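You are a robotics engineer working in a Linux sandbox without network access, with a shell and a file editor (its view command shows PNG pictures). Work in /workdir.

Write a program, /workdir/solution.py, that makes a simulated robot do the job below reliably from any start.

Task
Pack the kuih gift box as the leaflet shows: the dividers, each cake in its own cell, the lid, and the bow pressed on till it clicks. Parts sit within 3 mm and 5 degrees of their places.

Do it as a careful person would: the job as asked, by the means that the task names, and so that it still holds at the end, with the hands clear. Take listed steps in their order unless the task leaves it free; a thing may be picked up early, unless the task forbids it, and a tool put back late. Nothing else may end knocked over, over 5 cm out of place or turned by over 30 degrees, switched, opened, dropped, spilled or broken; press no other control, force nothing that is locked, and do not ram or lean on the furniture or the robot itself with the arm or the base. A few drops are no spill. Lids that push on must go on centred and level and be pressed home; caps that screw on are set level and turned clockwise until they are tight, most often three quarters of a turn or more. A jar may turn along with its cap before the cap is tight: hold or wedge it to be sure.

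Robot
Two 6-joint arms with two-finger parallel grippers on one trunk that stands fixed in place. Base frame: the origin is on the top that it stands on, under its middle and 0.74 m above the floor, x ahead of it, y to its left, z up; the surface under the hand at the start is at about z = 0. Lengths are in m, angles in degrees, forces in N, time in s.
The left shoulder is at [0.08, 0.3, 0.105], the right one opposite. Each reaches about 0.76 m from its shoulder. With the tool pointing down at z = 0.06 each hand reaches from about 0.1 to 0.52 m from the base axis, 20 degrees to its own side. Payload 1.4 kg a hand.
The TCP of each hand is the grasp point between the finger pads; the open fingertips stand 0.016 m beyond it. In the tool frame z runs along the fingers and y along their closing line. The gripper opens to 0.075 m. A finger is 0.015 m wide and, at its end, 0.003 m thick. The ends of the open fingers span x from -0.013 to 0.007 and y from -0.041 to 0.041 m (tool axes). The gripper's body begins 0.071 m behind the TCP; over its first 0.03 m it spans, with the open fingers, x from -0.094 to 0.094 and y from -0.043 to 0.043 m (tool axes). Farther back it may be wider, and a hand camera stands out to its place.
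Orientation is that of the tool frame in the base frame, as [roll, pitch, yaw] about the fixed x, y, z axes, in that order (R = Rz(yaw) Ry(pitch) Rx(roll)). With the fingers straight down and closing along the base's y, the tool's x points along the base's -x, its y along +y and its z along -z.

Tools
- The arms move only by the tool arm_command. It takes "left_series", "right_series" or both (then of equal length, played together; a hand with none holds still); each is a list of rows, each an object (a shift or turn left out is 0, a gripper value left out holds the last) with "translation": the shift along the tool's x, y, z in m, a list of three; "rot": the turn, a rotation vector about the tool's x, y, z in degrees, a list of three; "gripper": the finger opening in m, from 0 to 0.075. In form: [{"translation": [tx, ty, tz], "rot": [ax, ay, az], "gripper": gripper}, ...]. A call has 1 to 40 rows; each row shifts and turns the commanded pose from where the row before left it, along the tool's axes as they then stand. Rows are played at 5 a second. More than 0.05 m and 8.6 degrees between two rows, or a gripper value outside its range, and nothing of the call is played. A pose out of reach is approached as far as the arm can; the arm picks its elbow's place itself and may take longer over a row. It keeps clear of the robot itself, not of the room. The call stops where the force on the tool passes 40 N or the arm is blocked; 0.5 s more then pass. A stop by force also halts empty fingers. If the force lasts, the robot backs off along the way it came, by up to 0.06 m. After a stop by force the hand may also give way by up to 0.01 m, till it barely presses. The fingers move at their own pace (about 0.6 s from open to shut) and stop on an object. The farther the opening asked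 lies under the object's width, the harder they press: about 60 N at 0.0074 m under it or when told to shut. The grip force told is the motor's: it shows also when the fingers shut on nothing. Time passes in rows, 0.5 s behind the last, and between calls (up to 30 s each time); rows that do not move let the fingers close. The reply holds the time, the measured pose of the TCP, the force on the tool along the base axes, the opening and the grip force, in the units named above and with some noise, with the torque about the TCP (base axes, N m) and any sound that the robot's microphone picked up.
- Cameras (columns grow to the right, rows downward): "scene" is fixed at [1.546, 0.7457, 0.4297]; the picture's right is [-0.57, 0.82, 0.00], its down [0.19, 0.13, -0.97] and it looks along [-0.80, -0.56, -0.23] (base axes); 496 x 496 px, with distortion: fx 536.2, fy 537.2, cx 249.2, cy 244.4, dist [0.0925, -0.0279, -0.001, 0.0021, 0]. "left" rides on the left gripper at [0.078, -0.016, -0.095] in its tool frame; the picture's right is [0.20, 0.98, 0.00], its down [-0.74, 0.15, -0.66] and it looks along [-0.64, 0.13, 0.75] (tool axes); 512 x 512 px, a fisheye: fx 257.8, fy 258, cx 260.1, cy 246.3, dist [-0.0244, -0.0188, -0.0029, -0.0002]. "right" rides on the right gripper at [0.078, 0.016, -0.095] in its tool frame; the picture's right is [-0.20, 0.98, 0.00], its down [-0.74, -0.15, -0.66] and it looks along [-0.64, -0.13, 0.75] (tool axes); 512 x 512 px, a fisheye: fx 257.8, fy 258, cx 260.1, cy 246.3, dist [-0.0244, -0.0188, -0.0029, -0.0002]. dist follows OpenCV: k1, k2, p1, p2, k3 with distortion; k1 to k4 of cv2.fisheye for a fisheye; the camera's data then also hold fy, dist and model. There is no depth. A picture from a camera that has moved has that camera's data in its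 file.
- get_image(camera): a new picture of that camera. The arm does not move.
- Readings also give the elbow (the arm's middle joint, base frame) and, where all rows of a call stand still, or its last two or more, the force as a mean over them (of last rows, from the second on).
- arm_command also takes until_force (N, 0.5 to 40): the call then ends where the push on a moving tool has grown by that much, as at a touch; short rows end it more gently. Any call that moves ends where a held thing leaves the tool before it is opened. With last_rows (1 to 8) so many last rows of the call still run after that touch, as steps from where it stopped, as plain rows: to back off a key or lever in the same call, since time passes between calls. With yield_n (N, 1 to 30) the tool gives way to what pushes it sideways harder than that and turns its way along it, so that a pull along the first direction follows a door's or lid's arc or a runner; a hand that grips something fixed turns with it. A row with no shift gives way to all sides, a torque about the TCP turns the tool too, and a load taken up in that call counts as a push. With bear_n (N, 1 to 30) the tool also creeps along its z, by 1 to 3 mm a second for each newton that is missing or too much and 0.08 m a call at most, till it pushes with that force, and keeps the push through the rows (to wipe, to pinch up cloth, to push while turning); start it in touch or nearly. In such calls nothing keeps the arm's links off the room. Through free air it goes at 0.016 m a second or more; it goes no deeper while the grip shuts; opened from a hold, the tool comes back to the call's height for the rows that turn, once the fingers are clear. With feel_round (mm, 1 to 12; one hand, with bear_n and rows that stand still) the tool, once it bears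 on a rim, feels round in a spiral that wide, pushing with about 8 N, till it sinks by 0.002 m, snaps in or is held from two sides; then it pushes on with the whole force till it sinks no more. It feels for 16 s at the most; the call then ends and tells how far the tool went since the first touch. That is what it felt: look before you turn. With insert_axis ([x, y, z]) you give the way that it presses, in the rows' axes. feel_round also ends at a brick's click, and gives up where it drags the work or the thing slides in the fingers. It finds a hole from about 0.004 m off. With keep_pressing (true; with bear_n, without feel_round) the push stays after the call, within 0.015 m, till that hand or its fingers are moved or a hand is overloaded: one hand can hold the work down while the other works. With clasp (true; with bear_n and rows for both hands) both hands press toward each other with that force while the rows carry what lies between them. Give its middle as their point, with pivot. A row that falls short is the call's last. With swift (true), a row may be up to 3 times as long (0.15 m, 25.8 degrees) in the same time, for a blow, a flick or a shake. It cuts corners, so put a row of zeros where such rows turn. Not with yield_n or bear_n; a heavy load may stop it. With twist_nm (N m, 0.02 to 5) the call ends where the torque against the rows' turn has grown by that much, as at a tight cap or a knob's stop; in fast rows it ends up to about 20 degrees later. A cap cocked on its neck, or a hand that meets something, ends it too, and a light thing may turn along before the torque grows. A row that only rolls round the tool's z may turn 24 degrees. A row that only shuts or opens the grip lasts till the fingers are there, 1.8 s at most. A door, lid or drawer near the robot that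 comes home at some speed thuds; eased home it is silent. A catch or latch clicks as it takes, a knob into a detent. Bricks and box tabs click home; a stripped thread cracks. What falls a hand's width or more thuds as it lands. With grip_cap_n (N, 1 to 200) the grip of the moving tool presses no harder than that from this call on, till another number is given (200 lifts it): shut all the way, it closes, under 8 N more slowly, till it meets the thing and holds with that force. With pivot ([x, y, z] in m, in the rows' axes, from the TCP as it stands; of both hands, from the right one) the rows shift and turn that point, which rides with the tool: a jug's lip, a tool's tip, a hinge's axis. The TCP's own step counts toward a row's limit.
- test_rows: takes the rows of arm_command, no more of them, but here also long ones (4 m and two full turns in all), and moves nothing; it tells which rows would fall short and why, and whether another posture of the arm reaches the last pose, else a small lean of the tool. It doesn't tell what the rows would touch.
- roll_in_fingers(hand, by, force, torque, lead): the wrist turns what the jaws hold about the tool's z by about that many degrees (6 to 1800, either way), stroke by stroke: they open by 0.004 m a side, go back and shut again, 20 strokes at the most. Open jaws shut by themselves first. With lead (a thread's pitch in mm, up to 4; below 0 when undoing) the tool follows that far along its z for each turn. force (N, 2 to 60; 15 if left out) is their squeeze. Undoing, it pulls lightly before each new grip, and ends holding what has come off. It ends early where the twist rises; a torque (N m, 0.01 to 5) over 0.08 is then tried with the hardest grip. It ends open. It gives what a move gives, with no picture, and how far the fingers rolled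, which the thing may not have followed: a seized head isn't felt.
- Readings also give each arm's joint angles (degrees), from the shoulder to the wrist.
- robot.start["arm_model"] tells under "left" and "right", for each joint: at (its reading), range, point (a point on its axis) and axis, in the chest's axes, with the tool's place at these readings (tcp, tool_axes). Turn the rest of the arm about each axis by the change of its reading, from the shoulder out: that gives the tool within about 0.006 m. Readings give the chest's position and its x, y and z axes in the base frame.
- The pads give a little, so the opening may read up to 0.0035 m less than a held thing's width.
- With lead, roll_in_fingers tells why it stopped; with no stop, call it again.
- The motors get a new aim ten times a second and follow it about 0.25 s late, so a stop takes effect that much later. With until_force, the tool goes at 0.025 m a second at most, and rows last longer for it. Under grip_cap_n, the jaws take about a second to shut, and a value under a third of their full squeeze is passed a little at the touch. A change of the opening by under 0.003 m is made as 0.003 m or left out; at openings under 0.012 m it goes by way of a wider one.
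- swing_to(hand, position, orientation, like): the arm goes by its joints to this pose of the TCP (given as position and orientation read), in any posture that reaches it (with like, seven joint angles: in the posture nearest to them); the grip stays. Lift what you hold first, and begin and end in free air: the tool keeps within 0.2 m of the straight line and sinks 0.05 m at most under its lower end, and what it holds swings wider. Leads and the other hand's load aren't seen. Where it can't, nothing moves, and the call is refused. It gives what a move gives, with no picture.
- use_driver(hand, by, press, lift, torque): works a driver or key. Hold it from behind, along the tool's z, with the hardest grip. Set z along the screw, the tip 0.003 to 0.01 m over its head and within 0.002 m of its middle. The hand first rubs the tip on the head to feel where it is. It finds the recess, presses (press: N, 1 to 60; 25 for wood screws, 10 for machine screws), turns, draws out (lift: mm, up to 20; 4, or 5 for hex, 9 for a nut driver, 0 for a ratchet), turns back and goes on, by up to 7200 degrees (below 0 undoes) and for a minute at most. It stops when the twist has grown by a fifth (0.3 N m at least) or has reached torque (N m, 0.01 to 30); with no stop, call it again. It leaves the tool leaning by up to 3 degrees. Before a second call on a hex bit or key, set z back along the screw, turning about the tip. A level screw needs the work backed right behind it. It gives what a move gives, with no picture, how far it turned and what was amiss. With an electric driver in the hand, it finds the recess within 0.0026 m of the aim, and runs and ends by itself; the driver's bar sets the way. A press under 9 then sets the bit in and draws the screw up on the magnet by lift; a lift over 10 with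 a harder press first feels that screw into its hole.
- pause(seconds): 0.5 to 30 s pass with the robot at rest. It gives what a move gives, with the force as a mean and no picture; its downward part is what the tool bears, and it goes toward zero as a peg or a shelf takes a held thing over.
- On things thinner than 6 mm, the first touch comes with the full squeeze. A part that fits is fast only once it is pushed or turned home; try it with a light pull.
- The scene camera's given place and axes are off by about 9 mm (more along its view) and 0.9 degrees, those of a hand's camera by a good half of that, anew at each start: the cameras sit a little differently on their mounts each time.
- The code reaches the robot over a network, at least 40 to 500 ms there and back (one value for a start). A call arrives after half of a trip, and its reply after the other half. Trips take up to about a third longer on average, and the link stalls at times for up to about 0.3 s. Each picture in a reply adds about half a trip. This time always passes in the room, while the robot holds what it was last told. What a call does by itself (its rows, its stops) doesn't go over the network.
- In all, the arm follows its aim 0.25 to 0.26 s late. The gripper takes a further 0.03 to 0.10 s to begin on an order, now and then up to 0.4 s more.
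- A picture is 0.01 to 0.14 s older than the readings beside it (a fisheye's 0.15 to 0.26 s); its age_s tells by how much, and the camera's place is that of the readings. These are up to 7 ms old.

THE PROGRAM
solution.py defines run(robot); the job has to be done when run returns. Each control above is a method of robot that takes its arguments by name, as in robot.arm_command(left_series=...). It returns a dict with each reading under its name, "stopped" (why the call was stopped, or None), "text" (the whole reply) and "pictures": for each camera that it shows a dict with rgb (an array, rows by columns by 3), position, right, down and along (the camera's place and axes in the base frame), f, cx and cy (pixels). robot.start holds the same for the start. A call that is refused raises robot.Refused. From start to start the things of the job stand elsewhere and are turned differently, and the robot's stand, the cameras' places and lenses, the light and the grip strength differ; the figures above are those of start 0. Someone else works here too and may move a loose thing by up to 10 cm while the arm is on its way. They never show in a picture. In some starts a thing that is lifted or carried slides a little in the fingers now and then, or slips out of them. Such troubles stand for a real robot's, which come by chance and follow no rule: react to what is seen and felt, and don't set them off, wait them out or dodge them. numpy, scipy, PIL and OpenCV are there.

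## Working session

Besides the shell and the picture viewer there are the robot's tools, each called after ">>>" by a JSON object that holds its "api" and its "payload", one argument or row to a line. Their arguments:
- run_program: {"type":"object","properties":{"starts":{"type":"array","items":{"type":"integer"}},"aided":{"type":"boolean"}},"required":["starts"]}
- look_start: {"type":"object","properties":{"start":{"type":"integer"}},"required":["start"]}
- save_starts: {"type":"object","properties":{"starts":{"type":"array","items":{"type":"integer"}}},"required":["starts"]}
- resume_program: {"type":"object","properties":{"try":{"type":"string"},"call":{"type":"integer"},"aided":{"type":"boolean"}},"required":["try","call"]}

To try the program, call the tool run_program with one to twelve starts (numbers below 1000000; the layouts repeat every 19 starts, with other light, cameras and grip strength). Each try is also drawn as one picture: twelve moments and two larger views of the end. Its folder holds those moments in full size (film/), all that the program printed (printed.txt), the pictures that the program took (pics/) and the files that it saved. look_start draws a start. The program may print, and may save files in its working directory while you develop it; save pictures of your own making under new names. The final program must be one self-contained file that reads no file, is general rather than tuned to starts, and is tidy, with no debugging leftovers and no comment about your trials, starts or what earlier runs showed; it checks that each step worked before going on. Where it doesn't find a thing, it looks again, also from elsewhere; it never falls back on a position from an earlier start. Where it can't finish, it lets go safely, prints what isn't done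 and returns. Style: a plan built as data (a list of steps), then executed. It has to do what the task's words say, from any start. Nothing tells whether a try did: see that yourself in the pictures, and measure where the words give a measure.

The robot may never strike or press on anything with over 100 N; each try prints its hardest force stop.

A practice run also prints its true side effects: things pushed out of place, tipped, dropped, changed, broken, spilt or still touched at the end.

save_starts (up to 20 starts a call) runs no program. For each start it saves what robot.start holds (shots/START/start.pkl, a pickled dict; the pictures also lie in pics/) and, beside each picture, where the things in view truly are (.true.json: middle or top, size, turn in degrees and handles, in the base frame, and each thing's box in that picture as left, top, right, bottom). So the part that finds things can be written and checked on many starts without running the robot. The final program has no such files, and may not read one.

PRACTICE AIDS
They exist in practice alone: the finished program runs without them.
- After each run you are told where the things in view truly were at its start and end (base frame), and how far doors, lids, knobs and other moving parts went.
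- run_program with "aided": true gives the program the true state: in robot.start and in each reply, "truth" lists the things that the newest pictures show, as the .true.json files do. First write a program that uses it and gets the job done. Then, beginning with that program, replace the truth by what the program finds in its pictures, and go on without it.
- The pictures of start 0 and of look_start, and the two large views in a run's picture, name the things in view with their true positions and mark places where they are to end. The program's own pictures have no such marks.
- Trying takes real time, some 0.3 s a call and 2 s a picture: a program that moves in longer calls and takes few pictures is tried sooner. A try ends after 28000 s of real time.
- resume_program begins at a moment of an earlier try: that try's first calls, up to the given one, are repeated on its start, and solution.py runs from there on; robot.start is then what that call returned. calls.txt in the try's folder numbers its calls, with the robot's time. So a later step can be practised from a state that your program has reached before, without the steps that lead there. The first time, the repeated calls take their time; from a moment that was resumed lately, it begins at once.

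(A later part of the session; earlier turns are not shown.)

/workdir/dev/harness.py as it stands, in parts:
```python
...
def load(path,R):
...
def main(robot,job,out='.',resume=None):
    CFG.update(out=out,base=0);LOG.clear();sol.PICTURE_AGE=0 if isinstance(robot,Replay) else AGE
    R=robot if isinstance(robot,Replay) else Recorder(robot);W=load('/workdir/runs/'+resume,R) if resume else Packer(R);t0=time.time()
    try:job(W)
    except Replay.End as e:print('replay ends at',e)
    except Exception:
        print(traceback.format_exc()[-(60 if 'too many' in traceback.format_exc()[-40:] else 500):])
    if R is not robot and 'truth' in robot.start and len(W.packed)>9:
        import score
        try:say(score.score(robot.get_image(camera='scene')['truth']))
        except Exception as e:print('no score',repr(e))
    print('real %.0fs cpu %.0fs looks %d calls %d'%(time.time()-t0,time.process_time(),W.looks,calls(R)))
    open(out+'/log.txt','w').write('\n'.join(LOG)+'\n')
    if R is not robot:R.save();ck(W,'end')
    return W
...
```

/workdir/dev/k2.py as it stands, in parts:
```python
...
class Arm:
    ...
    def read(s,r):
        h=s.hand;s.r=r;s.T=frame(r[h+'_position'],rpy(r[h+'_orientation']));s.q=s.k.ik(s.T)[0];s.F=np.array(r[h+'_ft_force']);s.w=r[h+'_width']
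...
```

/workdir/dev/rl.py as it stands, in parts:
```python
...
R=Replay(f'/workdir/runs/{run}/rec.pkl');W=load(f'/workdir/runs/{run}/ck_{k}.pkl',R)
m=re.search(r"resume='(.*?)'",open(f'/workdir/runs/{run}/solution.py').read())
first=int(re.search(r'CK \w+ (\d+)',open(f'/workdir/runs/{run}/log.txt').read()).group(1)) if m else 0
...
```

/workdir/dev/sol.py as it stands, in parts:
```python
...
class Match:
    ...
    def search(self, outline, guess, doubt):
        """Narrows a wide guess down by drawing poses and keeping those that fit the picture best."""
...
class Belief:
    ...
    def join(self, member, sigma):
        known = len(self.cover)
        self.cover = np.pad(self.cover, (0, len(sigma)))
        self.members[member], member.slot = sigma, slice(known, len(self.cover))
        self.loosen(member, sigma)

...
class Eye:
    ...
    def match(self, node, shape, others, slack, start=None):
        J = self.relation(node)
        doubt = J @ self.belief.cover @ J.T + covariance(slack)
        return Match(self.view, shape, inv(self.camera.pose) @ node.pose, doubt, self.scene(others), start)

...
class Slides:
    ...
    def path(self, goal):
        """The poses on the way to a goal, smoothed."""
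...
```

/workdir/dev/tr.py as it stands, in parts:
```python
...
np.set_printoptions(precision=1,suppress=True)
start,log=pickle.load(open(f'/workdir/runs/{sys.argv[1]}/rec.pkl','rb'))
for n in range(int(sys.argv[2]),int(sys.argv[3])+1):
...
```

View /workdir/dev/v.png

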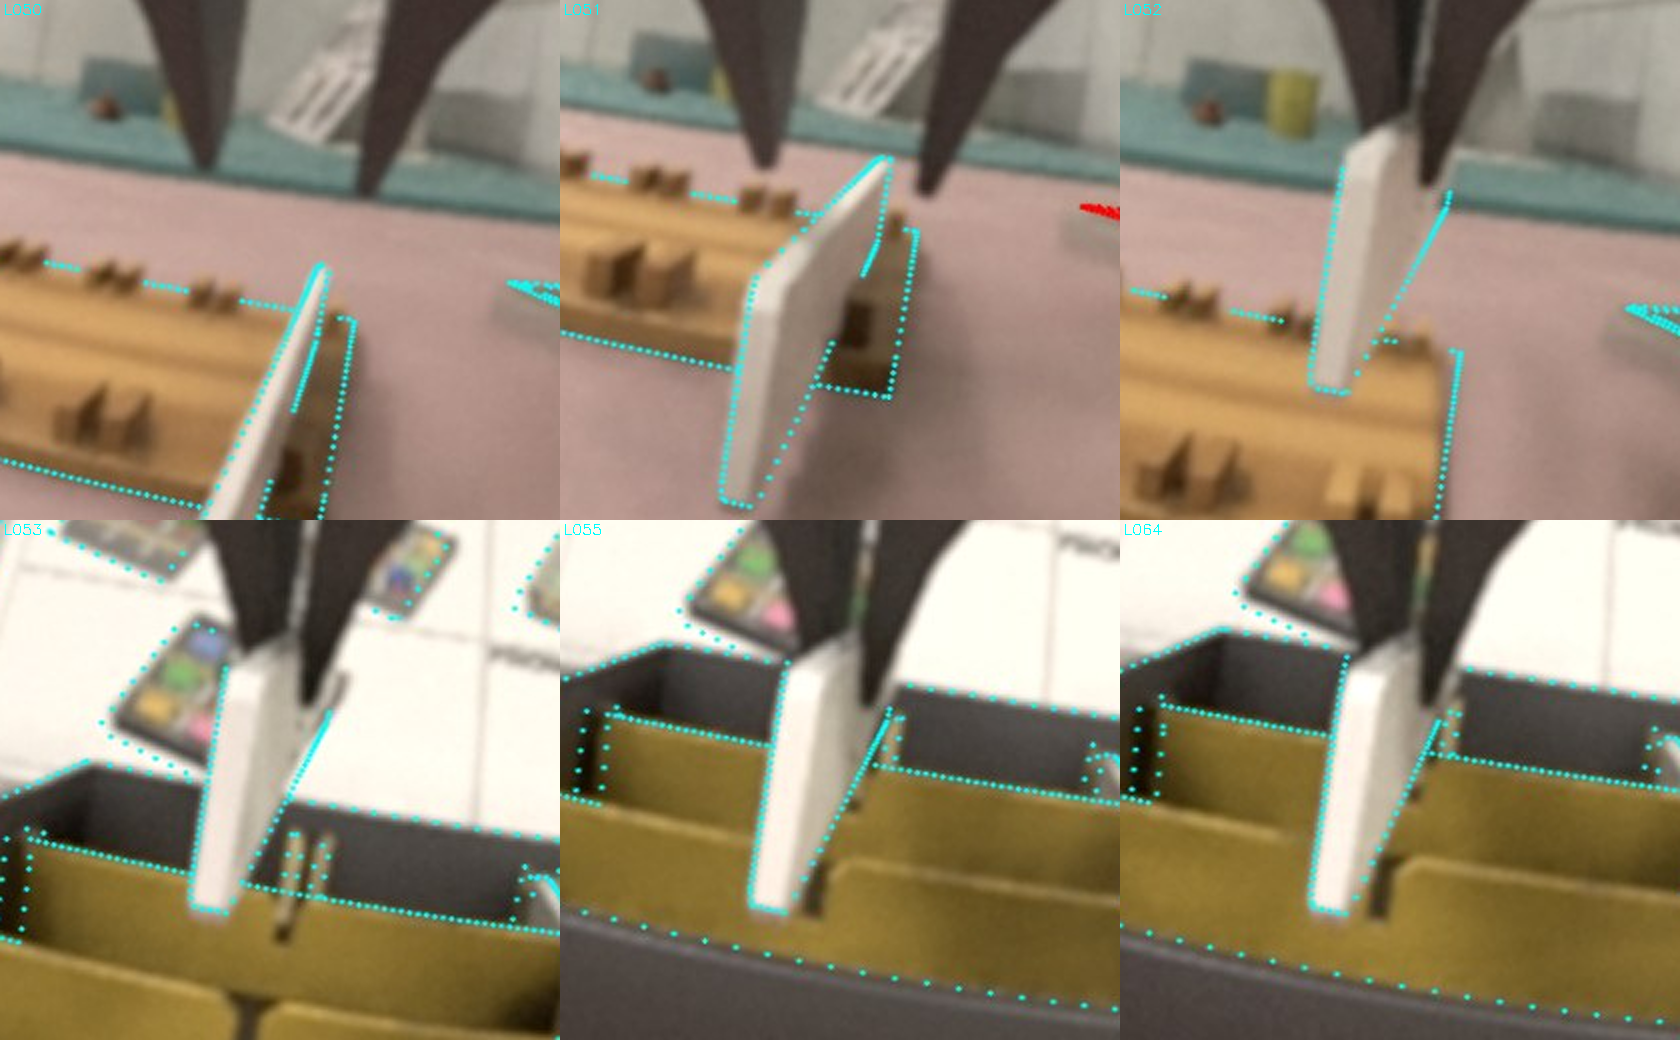

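```bash
cd /workdir/dev; cat > st1.py <<'E'
import sys,pickle,re,glob,os,numpy as np
np.set_printoptions(precision=1,suppress=True,linewidth=150)
tilts=[];
for d in sorted(glob.glob('/workdir/runs/08[0-9]_*')+glob.glob('/workdir/runs/09*')):
    if not os.path.exists(d+'/rec.pkl') or 'resume=\'' in open(d+'/solution.py').read():continue
    start,log=pickle.load(open(d+'/rec.pkl','rb'));L=open(d+'/log.txt').read().split('\n')
    step='';n=0;looks=0;row=[];bows=[]
    for i,l in enumerate(L):
        if l.startswith('STEP'):step=l;looks=0
        m=re.match(r'\s+(\d+) t',l)
        if m:n=int(m.group(1))
        if l.startswith('look') and 'inhand' in l and ('box:' in l and 'divider' in step or 'lid:' in l and 'bow:' in l):
            nxt=next(x for x in L[i+1:] if not x.startswith(' '))
            if nxt.startswith('look') and 'inhand' in nxt:continue
            j=next(k for k in range(i+1,len(L)) if not L[k].startswith(' '))
            tr=log[n][2].get('truth') or []
            bad='!' if 'SETBACK' in nxt else ''
            if 'divider' in step:
                ts=[t for t in tr if 'divider' in t['name']]
                if ts:t=max(ts,key=lambda t:t['centre'][2]);row.append('%d%s'%(t['tilt'],bad));tilts.append((t['tilt'],bad))
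            else:
                # true offset before the descent, and after it
                ks=[int(re.match(r'\s+(\d+)',x).group(1)) for x in L[i+1:j]];zs=[float(re.search(r'p \[\s*\S+\s+\S+\s+([-\d.]+)',x).group(1)) for x in L[i+1:j]]
                k=int(np.argmin(np.diff([zs[0]]+zs)));out=[]
                for c in (ks[k]-1,ks[k]):
                    tr=log[c-1][2].get('truth') or [];b=[t for t in tr if 'bow' in t['name']];li=[t for t in tr if 'lid' in t['name']]
                    if b and li:out.append('%d,%d,%d t%d'%(*np.round((np.array(b[0]['centre'])-li[0]['centre'])*1e3),b[0]['tilt']))
                bows.append(' > '.join(out)+bad)
    print(d[-12:].replace('_start',':'),' '.join(row),'|',' ; '.join(bows))
E
python3 st1.py 2>&1 | cut -c1-190
```

```text
081:110 4! 4 4 4 4 | 0,1,35 t1 > 0,0,25 t1
081:111 4 4 4 4 | 1,1,37 t1 > 0,1,23 t1
081:112 5 5 4 5 | 
081:113 4 4 4 4 | 0,-1,36 t0 > 0,0,23 t1
081:114 4 4 4 4 | -1,1,37 t1 > 0,0,25 t1
081:115 5 4 4 4 | 1,1,36 t1 > 0,0,23 t1
082:116 4 | 
082:117 5 5 4 4 | 
082:118 5 6 5 5 | 0,0,37 t1 > 0,0,22 t1
082:119 5 4 4 4 | 0,0,37 t1 > 3,-1,26 t11
082:120 5! | 
082:121 5 4 5 4 | 0,0,37 t1 > 1,0,23 t1
085:116 4 4 4 4 | -1,0,36 t1 > 2,0,25 t6
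085:120 5 0! | 
085:122 4 4 5 5 | 0,-1,37 t0 > 0,0,24 t0
085:123 5 4 4 3 | 0,0,36 t1 > 4,0,31 t9! ; 0,-1,36 t1 > -1,0,22 t0
085:124 4 5 5 5 | 0,0,37 t1 > 0,1,24 t2
085:125 5 5 5 5 | 1,-1,35 t1 > 0,-1,25 t1
085:126 5 5 4 4 | 0,1,36 t0 > -1,1,23 t0
085:127 5 5 4 4 | -1,1,36 t1 > 0,0,23 t1
088:120 5 5 4 4! 4 | 0,0,36 t1 > 0,0,24 t1
088:128 4 4 4 5 | -1,1,37 t0 > 0,0,25 t1
088:129 5 5 5 5 | 0,-2,37 t0 > -1,0,24 t0
088:130 4 5 4 4 | 0,1,37 t1 > 0,0,23 t1
088:131 5 5 4 4 | 0,0,36 t0 > 2,1,24 t8
088:132 4 4 4 5 | 0,-1,36 t1 > 2,0,24 t7
089:116 4 4 4 4 | 0,0,37 t1 > 0,0,23 t1
089:117 5 5 4 4 | -1,1,36 t1 > 0,2,31 t2! ; 0,1,37 t0 > 1,2,32 t0! ; -1,0,36 t0 > 0,0,25 t2
089:130 4 4 4 4 | 0,-1,35 t1 > 1,-1,26 t0
090:133 4 4 4 4 | 
090:134 4 4 5 4 | 1,0,36 t1 > 0,0,23 t1
090:135 4 5 4 4 | 
090:136 5 5 5 4 | 
090:137 5 5 4 5 | 0,0,37 t0 > 0,0,25 t0
090:138 4 4 4 5 4 | 
091:139 5 4 5 5 | 
091:140 4 4 5 4 | 
091:141 3 5 5 4 | 0,1,37 t1 > 0,1,23 t0
091:142 4 5 4 4 | 
091:143 4 5 4 5 | 0,1,34 t1 > 1,2,32 t3! ; 1,0,35 t0 > 2,2,31 t4! ; 0,1,37 t0 > 1,2,32 t5! ; 0,-2,36 t1 > 2,0,32 t3! ; -1,0,38 t1 > -1,0,22 t1
091:144 4 4 4 1! 1! 3! 3! 3! 3! 3 | 
```

```bash
cd /workdir/dev; ls; wc -l src/*.py; ls /workdir /workdir/runs | head -130 | tr '\n' ' '
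```

```text
__pycache__
acc.py
ag.py
all.txt
arm0.py
arm1.py
arm2.py
b.sh
ba.py
base.py
bench.py
bf.py
bg.py
box1.pkl
box1.py
box2.pkl
box2.py
build.py
bv.py
bx.py
col1.py
dall.sh
data.py
dbg.py
det1.py
dr.sh
dr2.sh
dry.py
eb.py
eb2.py
ed.py
el.py
er.py
ev1.py
f.sh
fall.py
fall2.py
fall3.py
fall4.py
fall5.py
final_073.py
fing1.py
fing2.py
fing3.py
fing4.py
fp.py
fr.py
fr1.py
fr2.py
fv.py
geo.py
geo2.py
grips.py
harness.py
hdbg.py
hue.py
ic.py
ih.py
ih.sh
iha.py
ihv.py
jl.py
jl2.py
k2.py
kin.py
lay.png
lay3.py
lay4.py
layouts.py
layouts2.py
lb.py
lb.sh
leaf1.py
lg.sh
lo.py
lp.py
lp.sh
m0.png
m12.png
m18.png
m6.png
models.py
mont.py
o21.pkl
o26.pkl
off.py
plot.py
pr.py
pr2.py
pr3.py
px.pkl
rec.py
rect.py
res.sh
rk.py
rk2.py
rk3.py
rl.py
rows.py
rp.py
sa.py
score.py
sdbg.py
sim.py
sl.py
snap.py
sol.py
sol_071.py
src
src_072
src_073
src_081
src_082
src_085
src_088
src_090
st.py
st1.py
st2.py
stiff.py
sur1.py
sv.py
svb.py
svb.sh
svx.py
t.py
tin.py
tin2.py
tint1.py
tl.py
top.py
tr.py
v.png
v1.png
vis.py
why.py
world.pkl
wr.py
wy.py
x1.py
x2.py
x3.py
x4.py
xdrop.py
xdrop2.py
xf.py
xg.py
xg_cake.py
xh.py
xh2.py
xp.py
xr.py
xs.py
xt.py
z.png
   211 src/a_geometry.py
   206 src/b_things.py
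   304 src/c_seeing.py
   171 src/d_belief.py
   132 src/e_eye.py
   144 src/f_arm.py
   304 src/g_world.py
   165 src/h_moves.py
   403 src/i_ways.py
   386 src/j_work.py
    68 src/k_plan.py
  2494 total
/workdir: NOTES.md dev pics runs shots snap solution.py start0 sv  /workdir/runs: 002_start1 003_start0 004_start0 005_start0 006_start0 007_start0 007_start14 007_start8 008_start0 008_start14 009_start20 009_start21 009_start25 009_start26 009_start28 009_start30 009_start34 009_start35 009_start36 010_start0 011_start0 012_start0 013_start0 014_start2 015_start2 016_start2 017_start2 018_start2 019_start2 020_start2 021_start2 022_start2 023_start2 024_start2 025_start2 026_start2 027_start2 028_start0 028_start1 028_start2 029_start2 030_start2 031_start0 032_start0 033_start0 034_start0 035_start0 036_start0 037_start0 038_start0 039_start0 040_start0 041_start0 042_start0 043_start0 044_start0 045_start0 046_start0 047_start0 048_start0 049_start0 050_start0 051_start0 052_start0 053_start0 053_start1 053_start3 053_start9 054_start11 055_start10 055_start12 055_start4 055_start5 055_start6 055_start7 055_start8 056_start13 056_start14 056_start15 056_start16 056_start17 056_start18 057_start0 057_start11 057_start3 057_start9 058_start0 058_start9 059_start0 060_start0 061_start0 062_start9 063_start9 064_start0 064_start10 064_start11 064_start16 064_start3 064_start7 065_start20 065_start21 065_start23 065_start24 065_start25 065_start27 066_start21 067_start20 067_start27 068_start20 068_start21 069_start20 069_start21 070_start20 070_start21 071_start28 071_start31 071_start32 071_start33 
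```

```bash
cd /workdir/dev; cat src/j_work.py
```

```text
# ---------------------------------------------------------------- the work

TRIES = 7
SET_DOWN = spread(1.5, 1.5, 1.5, 1, 1, 2)       # how far a thing may move as the fingers shut on it or let it go
ON_TABLE = spread(2, 2, .3, .1, .1, 1.5)


class Packer(Planner):
    """Does the steps of the plan, and checks each."""

    def confirm(self, arm, *things):
        """Makes sure by a picture that these things are there, and about where they were thought to be."""
        expected = [thing.pose for thing in things]
        self.look(arm, *things)
        for thing, pose in zip(things, expected):
            if thing.missed or thing.seen < self.looks - 1:
                raise Setback(f'the {thing.kind} is not seen', thing)
            if thing.parent is not arm.tool and self.astray(thing, pose, .012, 10 * DEG):
                raise Setback(f'the {thing.kind} is not where it was')

    @staticmethod
    def astray(thing, pose, *limits):
        """Whether a thing is farther from a pose than a distance or an angle, in all turns of its symmetry."""
        spin = yaw_of(inv(pose) @ thing.pose)
        spin -= wrap(spin, thing.period) * (thing.period > 45 * DEG)
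        return (apart(pose @ about(2, spin), thing.pose) > limits).any()

    def shift_tool(self, arm, *goals, **how):
        if arm.line(*goals, **how):
            raise Setback('the hand was stopped')

    def lower(self, arm, *goals, within=6 * MM, stride=.004):
        """Lowers a held part slowly, and makes sure that it has not come to rest on something."""
        self.shift_tool(arm, *goals, stride=stride)
        if (arm.pose - goals[-1])[2, 3] > within:
            raise Setback(f'the {arm.held.kind} is caught on its way down')

    def back_off(self, arm):
        """Lifts the tool clear: straight up, or backward too where the reach runs out."""
        upward = raised(arm.pose, .05)
        if arm.strain(arm.joints_for(upward)) < .6:
            self.shift_tool(arm, upward, loosely=True)
        else:
            self.shift_tool(arm, *[raised(arm.pose, *lift) for lift in PICK_LIFTS[1:]], stride=.008, loosely=True)

    def clear(self, arm):
        """Backs off if the tool is down among the things."""
        if arm.pose[2, 3] < .07 + .025 * (self.lid.parent is self.box):
            self.back_off(arm)

    @staticmethod
    def grips(arm, hold):
        """Whether the shut fingers have a thing of the right width between them."""
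        if hold.shut:
            return arm.opening < hold.width + 4 * MM and (arm.opening > hold.shut + MM or arm.squeeze > 2)
        return .35 * hold.width < arm.opening < hold.width + 4 * MM and arm.squeeze > 5

    def seize(self, arm, thing, grasp):
        """Brings the open fingers round a thing, looking on the way, and shuts them."""
        hold, gape = HOLDS[thing.kind], self.gape(thing)
        wide = hold.width + hold.spare
        self.go(self.use(arm), arm.joints_for(raised(thing.pose @ grasp, *PICK_LIFTS[-1])), grip=wide)
        if gape < wide:
            arm.grip(gape)
        self.confirm(arm, thing)
        self.shift_tool(arm, raised(thing.pose @ grasp, *PICK_LIFTS[1]))
        self.confirm(arm, thing)
        arm.settle(thing.pose @ grasp, MM * (1 + arm.strain(arm.q)))
        if hold.shut:
            arm.grip(hold.width + RUN_UP)
        arm.grip(hold.shut, hold.force)
        if not self.grips(arm, hold):
            arm.grip(gape)
            raise Setback(f'the grip on the {thing.kind} is amiss', thing)
        arm.held, thing.taken_at, thing.taken_from = thing, arm.pose, thing.parent
        squared = untwist(inv(arm.pose) @ thing.pose @ grasp) * [1, 0, 1, 0, 1, 0]
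        thing.put(arm.tool, arm.pose @ twist(squared) @ inv(grasp), np.zeros(6))
        self.belief.loosen(thing, .6 * thing.play())

    def release(self, arm, parent, spare=8 * MM):
        thing, arm.held = arm.held, None
        thing.put(parent, thing.pose, SET_DOWN)
        arm.grip(HOLDS[thing.kind].width + spare)

    def lay_flat(self, thing, doubt, parent=None):
        pose = thing.pose
        thing.put(parent, flat(*pose[:2, 3], yaw_of(pose), self.level(thing.kind, pose)), doubt)

    def slide(self, haul):
        """Takes the box by its wall, and leads it over the table."""
        arm = haul.arm
        self.seize(arm, self.box, haul.grasp)
        self.shift_tool(arm, *raised(haul.poses[1:], 1.5 * MM), haul.poses[-1], stride=.012)
        self.release(arm, None, 14 * MM)
        self.lay_flat(self.box, ON_TABLE)
        self.back_off(arm)
        self.confirm(arm, self.box)

    def tug(self, haul):
        """Takes a divider by its tip, swings the rack with it and draws it along its slot."""
        arm, divider, rack = haul.arm, haul.thing, self.rack
        self.seize(arm, divider, haul.grasp)
        rack.home = rack.pose if rack.home is None else rack.home
        poses = haul.poses @ inv(haul.poses[0]) @ arm.pose
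        arm.line(*poses[1:], stride=.006)
        arm.line(arm.pose)
        self.release(arm, None, 14 * MM)
        rack.local = divider.pose @ inv(haul.after[divider])
        self.lay_flat(rack, spread(6, 2, .3, .1, .1, 2))
        divider.put(rack, rack.pose @ haul.after[divider], IN_RACK * [3, 2, 1, 4, 1, 4])
        self.back_off(arm)
        self.confirm(arm, divider)

    def stroke(self, haul):
        """Draws the lid along with a fingertip that bears lightly on it."""
        arm, lid, grasp = self.use(haul.arm), self.lid, haul.grasp
        self.go(arm, arm.joints_for(raised(lid.pose @ grasp, *PICK_LIFTS[-1])), grip=haul.opening)
        self.confirm(arm, lid)
        self.shift_tool(arm, raised(lid.pose @ grasp, *PICK_LIFTS[1]))
        self.confirm(arm, lid)
        start = lid.pose
        arm.settle(raised(start @ grasp, 6 * MM), MM)
        self.shift_tool(arm, raised(start @ grasp, -10 * MM), stride=.004)
        if abs(arm.pose - start @ grasp)[2, 3] > 4.5 * MM:
            raise Setback('the fingertip has missed the lid', lid)
        touch = arm.pose
        stopped = arm.line(*raised(haul.path[1:] @ inv(haul.path[0]) @ start @ grasp, -10 * MM), stride=.007)
        lid.put(None, frame((arm.pose - touch)[:3, 3] * [1, 1, 0]) @ start, ROUGH / 2)
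        if stopped:
            raise Setback('the hand was stopped', lid)
        self.back_off(arm)
        self.inspect(lid)

    def stage(self, parts, hauls=()):
        """Slides the box to where these parts go in with ease, and out of the way of these hauls."""
        stand = self.stand(parts, hauls)
        if stand:
            drag, turn = stand
            if (apart(drag.path[0], drag.path[-1]) > (.008, 2 * DEG)).any():
                self.slide(drag)
            self.box.relabel(turn)

    def draw_dividers(self, parts):
        """Brings far dividers within reach; the box makes way if need be."""
        self.stage(parts, self.tugs(self.box))
        for _ in range(6):
            hauls = self.tugs()
            if not hauls:
                return
            self.tug(hauls[0])

    def draw_lid(self, parts):
        """Brings a far lid within reach, stroke by stroke; the box makes way if need be."""
        for _ in range(4):
            if self.lid_lack(self.lid.pose) < .02:
                return
            haul, unhindered = self.lid_haul(), self.lid_haul(self.box)
            lack = self.lid_lack(haul.path[-1]) if haul else np.inf
            if unhindered and self.lid_lack(unhindered.path[-1]) < lack - .015:
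                self.stage(parts, [unhindered])
                haul = self.lid_haul()
            if haul is None:
                return
            self.stroke(haul)

    def bearing(self, way, offset):
        """The tool pose that has the held part at its place, but for an offset in the place's axes."""
        return self.seat(way.thing, way.place) @ offset @ inv(way.thing.local)

    def seat(self, thing, place):
        """A place in the base frame; the bow's goes by the lid as it truly sits."""
        pose = self.box.pose @ place
        return frame(apply(self.lid.pose, [(0, 0, STUD_FOOT)])[0], pose[:3, :3]) if thing is self.bow else pose

    def set_cake(self, way):
        arm = way.arm
        self.shift_tool(arm, self.bearing(way, shift(z=.04)))
        self.confirm(arm, way.thing, self.box)
        self.lower(arm, self.bearing(way, shift(z=.038)), self.bearing(way, shift(z=.004)), stride=.008)
        arm.settle(self.bearing(way, shift(z=MM)), .7 * MM)
        self.release(arm, self.box)
        self.lay_flat(way.thing, ON_TABLE, self.box)

    def slot_divider(self, way):
        """Dips the far end in behind the rim, leads it to the far wall and lowers the near end after it."""
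        arm, pose = way.arm, lambda *stage: self.bearing(way, dipped(way.grasp, *stage))
        self.shift_tool(arm, pose(.05, -.009, 2), pose(.036, -.009, DIP))
        for height in (.033, .032):
            self.confirm(arm, way.thing, self.box)
            arm.settle(pose(height, -.009, DIP), MM, .12)
        heights = FLOOR + np.arange(0, .011, MM)
        q = arm.joints_for(np.array([pose(height, 0, 0) for height in heights]))
        low = heights[np.argmax(np.r_[self.room(arm, q, .011)[:-1] > MM, True])]
        self.shift_tool(arm, pose(.032, .002, DIP), stride=.004)
        self.lower(arm, pose(.031, .003, 0), pose(.02, .003, 0))
        home = pose(low - 2 * MM, .002, 0)
        self.lower(arm, home, within=14 * MM)
        short = (arm.pose - home)[2, 3] - 2 * MM
        if short > 3 * MM:      # the far end hangs low in the fingers, and has met the floor first
            dip = -short / (LENGTH / 2 + abs(way.grasp[0, 3])) / DEG
            self.lower(arm, pose(low - 2 * MM + short, .002, dip), within=7 * MM)
        self.release(arm, self.box)
        way.thing.put(self.box, self.box.pose @ way.place, IN_SLOTS)

    def press_on(self, way):
        """Lowers the lid or the bow onto its seat, centred and level; the lid is pressed home as it is held."""
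        arm, under = way.arm, self.lid if way.thing is self.bow else self.box
        aside = self.dice.uniform(-1, 1, 2) * min(self.setbacks, 2) * .7 * MM
        self.shift_tool(arm, self.bearing(way, shift(z=.024)))
        for height in (.02, .017 if way.thing is self.bow else .019):
            self.confirm(arm, way.thing, under)
            arm.settle(self.bearing(way, shift(*aside, height)), .6 * MM, way.thing.shape.radius)
        goal = self.bearing(way, shift(*aside, .004))
        self.shift_tool(arm, goal, stride=.004)
        short = (arm.pose - goal)[:3, 3]
        if short[2] > 6 * MM or norm(short[:2]) > 4.5 * MM:
            raise Setback(f'the {way.thing.kind} is caught on its way down', way.thing, under)
        self.clicked = arm.press(8 if way.thing is self.lid else 2) and way.thing is self.bow
        self.release(arm, self.box, 12 * MM)
        self.belief.loosen(way.thing, ASKEW / 2)

    def click_bow(self):
        """Presses on the bow's top with the shut fingertips till it clicks."""
        top = lambda: apply(self.bow.pose, [(0, 0, self.bow.shape.high[2])])[0]
        arm, pose = self.poke(top())
        self.go(self.use(arm), arm.joints_for(raised(pose, .03)))
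        arm.grip(0, 20)
        self.confirm(arm, self.bow, self.lid)
        pose = frame(top() - (pose @ [.003, 0, .0145, 0])[:3], pose[:3, :3])
        arm.settle(raised(pose, .005))
        self.shift_tool(arm, pose)
        self.clicked = arm.press(37)
        self.back_off(arm)
        self.look(arm, self.bow, self.lid)

    def sits(self, part):
        """Whether a part is seen at its place; before saying no, looks again from elsewhere."""
        thing = self.packed.get(part)
        within = (min(1.6 + .2 * self.setbacks, 2.2) if part.family == 'cake' else 3.5) * MM
        if thing is None or thing.parent is not self.box:
            return False
        for again in (False, True):
            if again or thing.seen != self.looks or part.family == 'divider':
                self.inspect(thing)
            if part.family == 'divider':
                ends = apply(inv(self.box.pose @ part.place) @ thing.pose, brick((-.085, .085), [0], [HEIGHT]))
                if (abs(ends[:, 1:] - [0, HEIGHT]) < 3.5 * MM).all():
                    thing.put(self.box, self.box.pose @ part.place, SNUG)
                    return True
            elif thing is self.lid:
                if self.lid_is_home():
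                    return True
            elif not self.astray(thing, self.seat(thing, part.place), within, 3.5 * DEG):
                return True
        return False

    def lid_is_home(self):
        """The lid lies low and level only with the rim inside it; then it also tells where the box stands."""
        lid, box = self.lid, self.box
        level = flat(*lid.pose[:2, 3], yaw_of(lid.pose), LID_SEAT)
        if self.astray(lid, level, 3 * MM, 2 * DEG) or self.astray(lid, box.pose, .05, 20 * DEG):
            return False
        box.local = shift(*(level - box.pose)[:2, 3]) @ box.local
        lid.put(box, level, 3 * SNUG)
        return True

    def choose(self, part, ahead):
        """A way to put a part in; the lid or the box is first brought within reach where that is needed."""
        way = self.way(part)
        if part.kind == 'lid' and self.lid.parent is None and not (way and way.cost < 1.5):
            self.draw_lid([part])
            way = self.way(part)
        if way is None:
            self.stage([part, *ahead])
            way = self.way(part)
        if way is None:
            under = self.lid if self.covered(self.box) else self.box
            raise Setback(f'there is no way to take the {part.kind} to its place', *self.spares(part), under)
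        return way

    def bring(self, part, way):
        """Takes a part and brings it to its place."""
        arm, thing = way.arm, way.thing
        if arm.held is None:
            self.seize(arm, thing, way.grasp)
            self.packed[part] = thing
            self.back_off(arm)
            self.confirm(arm, thing)
        self.go(self.use(arm), arm.joints_for(self.bearing(way, shift(z=PUT_LIFTS[-1][0]))))
        self.confirm(arm, thing, self.lid if thing is self.bow else self.box)
        dict(divider=self.slot_divider, cake=self.set_cake, lid=self.press_on, bow=self.press_on)[part.family](way)
        self.back_off(arm)
        self.look(arm, thing, *[self.box] * (not self.covered(self.box)))

    def pack(self, part, ahead):
        """Puts a part in its place, unless it is there, and checks it; those ahead count if the box must move."""
        if not self.sits(part):
            self.bring(part, self.choose(part, ahead))
            if not self.sits(part):
                raise Setback(f'the {part.kind} does not sit right')
        if part.kind == 'bow' and not self.clicked:
            self.click_bow()
            if not (self.clicked and self.sits(part)):
                raise Setback('the bow has not clicked home')

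    def set_upright(self, cake):
        """Turns a tumbled cake over, as often as it takes to make it stand flat."""
        for _ in range(5):
            cake.tumble()
            for _ in range(SIGHTS):
                self.inspect(cake)
            pose, level = cake.pose, self.level(cake.kind, cake.pose)
            if not self.astray(cake, flat(*pose[:2, 3], yaw_of(pose), level), 7 * MM, 7 * DEG):
                cake.tumbled, cake.facing = False, np.zeros(2)
                return self.lay_flat(cake, ON_TABLE, self.box if level == FLOOR else None)
            arm, grasp, goal = self.righting(cake)
            self.seize(arm, cake, grasp)
            self.back_off(arm)
            self.go(arm, arm.joints_for(raised(goal, PUT_LIFTS[-1][0])))
            self.lower(arm, goal, stride=.006)
            self.release(arm, None)
            cake.facing = cake.pose[:2, 2]
            self.back_off(arm)
        raise Setback(f'the {cake.kind} will not stand upright')

    def recover(self, doubted):
        """Gets the hands clear after a setback, looks for what is in doubt and sets up what has fallen."""
        for arm in self.arms:
            thing = arm.held
            if thing:
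                arm.send(arm.aim[None].repeat(4, 0))
            if thing is self.box:
                self.release(arm, None, 14 * MM)
                self.lay_flat(thing, ON_TABLE)
            elif thing and not self.grips(arm, HOLDS[thing.kind]):
                arm.held, doubted = None, {thing, *doubted}
                self.lay_flat(thing, ROUGH)
                if thing.family == 'cake':
                    thing.tumble()
            self.clear(arm)
        for thing in [thing for thing in self.things if thing in doubted or thing.tumbled]:
            arm = self.holder(thing)
            if arm and thing is not self.bow and not thing.tumbled:     # the round bow can hang askew unseen
                self.park(arm)
                if self.look(arm, thing):
                    continue
            if arm:
                self.put_back(arm)
            (self.set_upright if thing.tumbled else self.inspect)(thing)

    def put_back(self, arm):
        """Returns a held part to where it was taken from."""
        thing = arm.held
        self.go(self.use(arm), arm.joints_for(raised(thing.taken_at, *PICK_LIFTS[-1])))
        self.shift_tool(arm, *[raised(thing.taken_at, *lift) for lift in PICK_LIFTS[1::-1]], stride=.004)
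        self.release(arm, thing.taken_from)
        if thing.family != 'divider':
            self.lay_flat(thing, 3 * ON_TABLE, thing.parent)
        self.back_off(arm)

    def persist(self, job, *details):
        """Does a job, and takes it up afresh after a setback."""
        doubted = None
        for self.setbacks in range(TRIES):
            try:
                if doubted is not None:
                    self.recover(doubted)
                return job(self, *details)
            except (Setback, self.robot.Refused) as setback:
                print('Setback:', setback)
                doubted = getattr(setback, 'doubted', ())
        raise Setback('too many setbacks')

    def let_go(self):
        """Puts back what a hand still holds, and tucks both arms in."""
        for arm in self.arms:
            try:
                self.persist(Packer.withdraw, arm)
            except Setback:
                print(f'The {arm.side} arm could not be tucked in.')

    def withdraw(self, arm):
        if arm.held:
            self.put_back(arm)
        self.clear(arm)
        self.park(arm)
```

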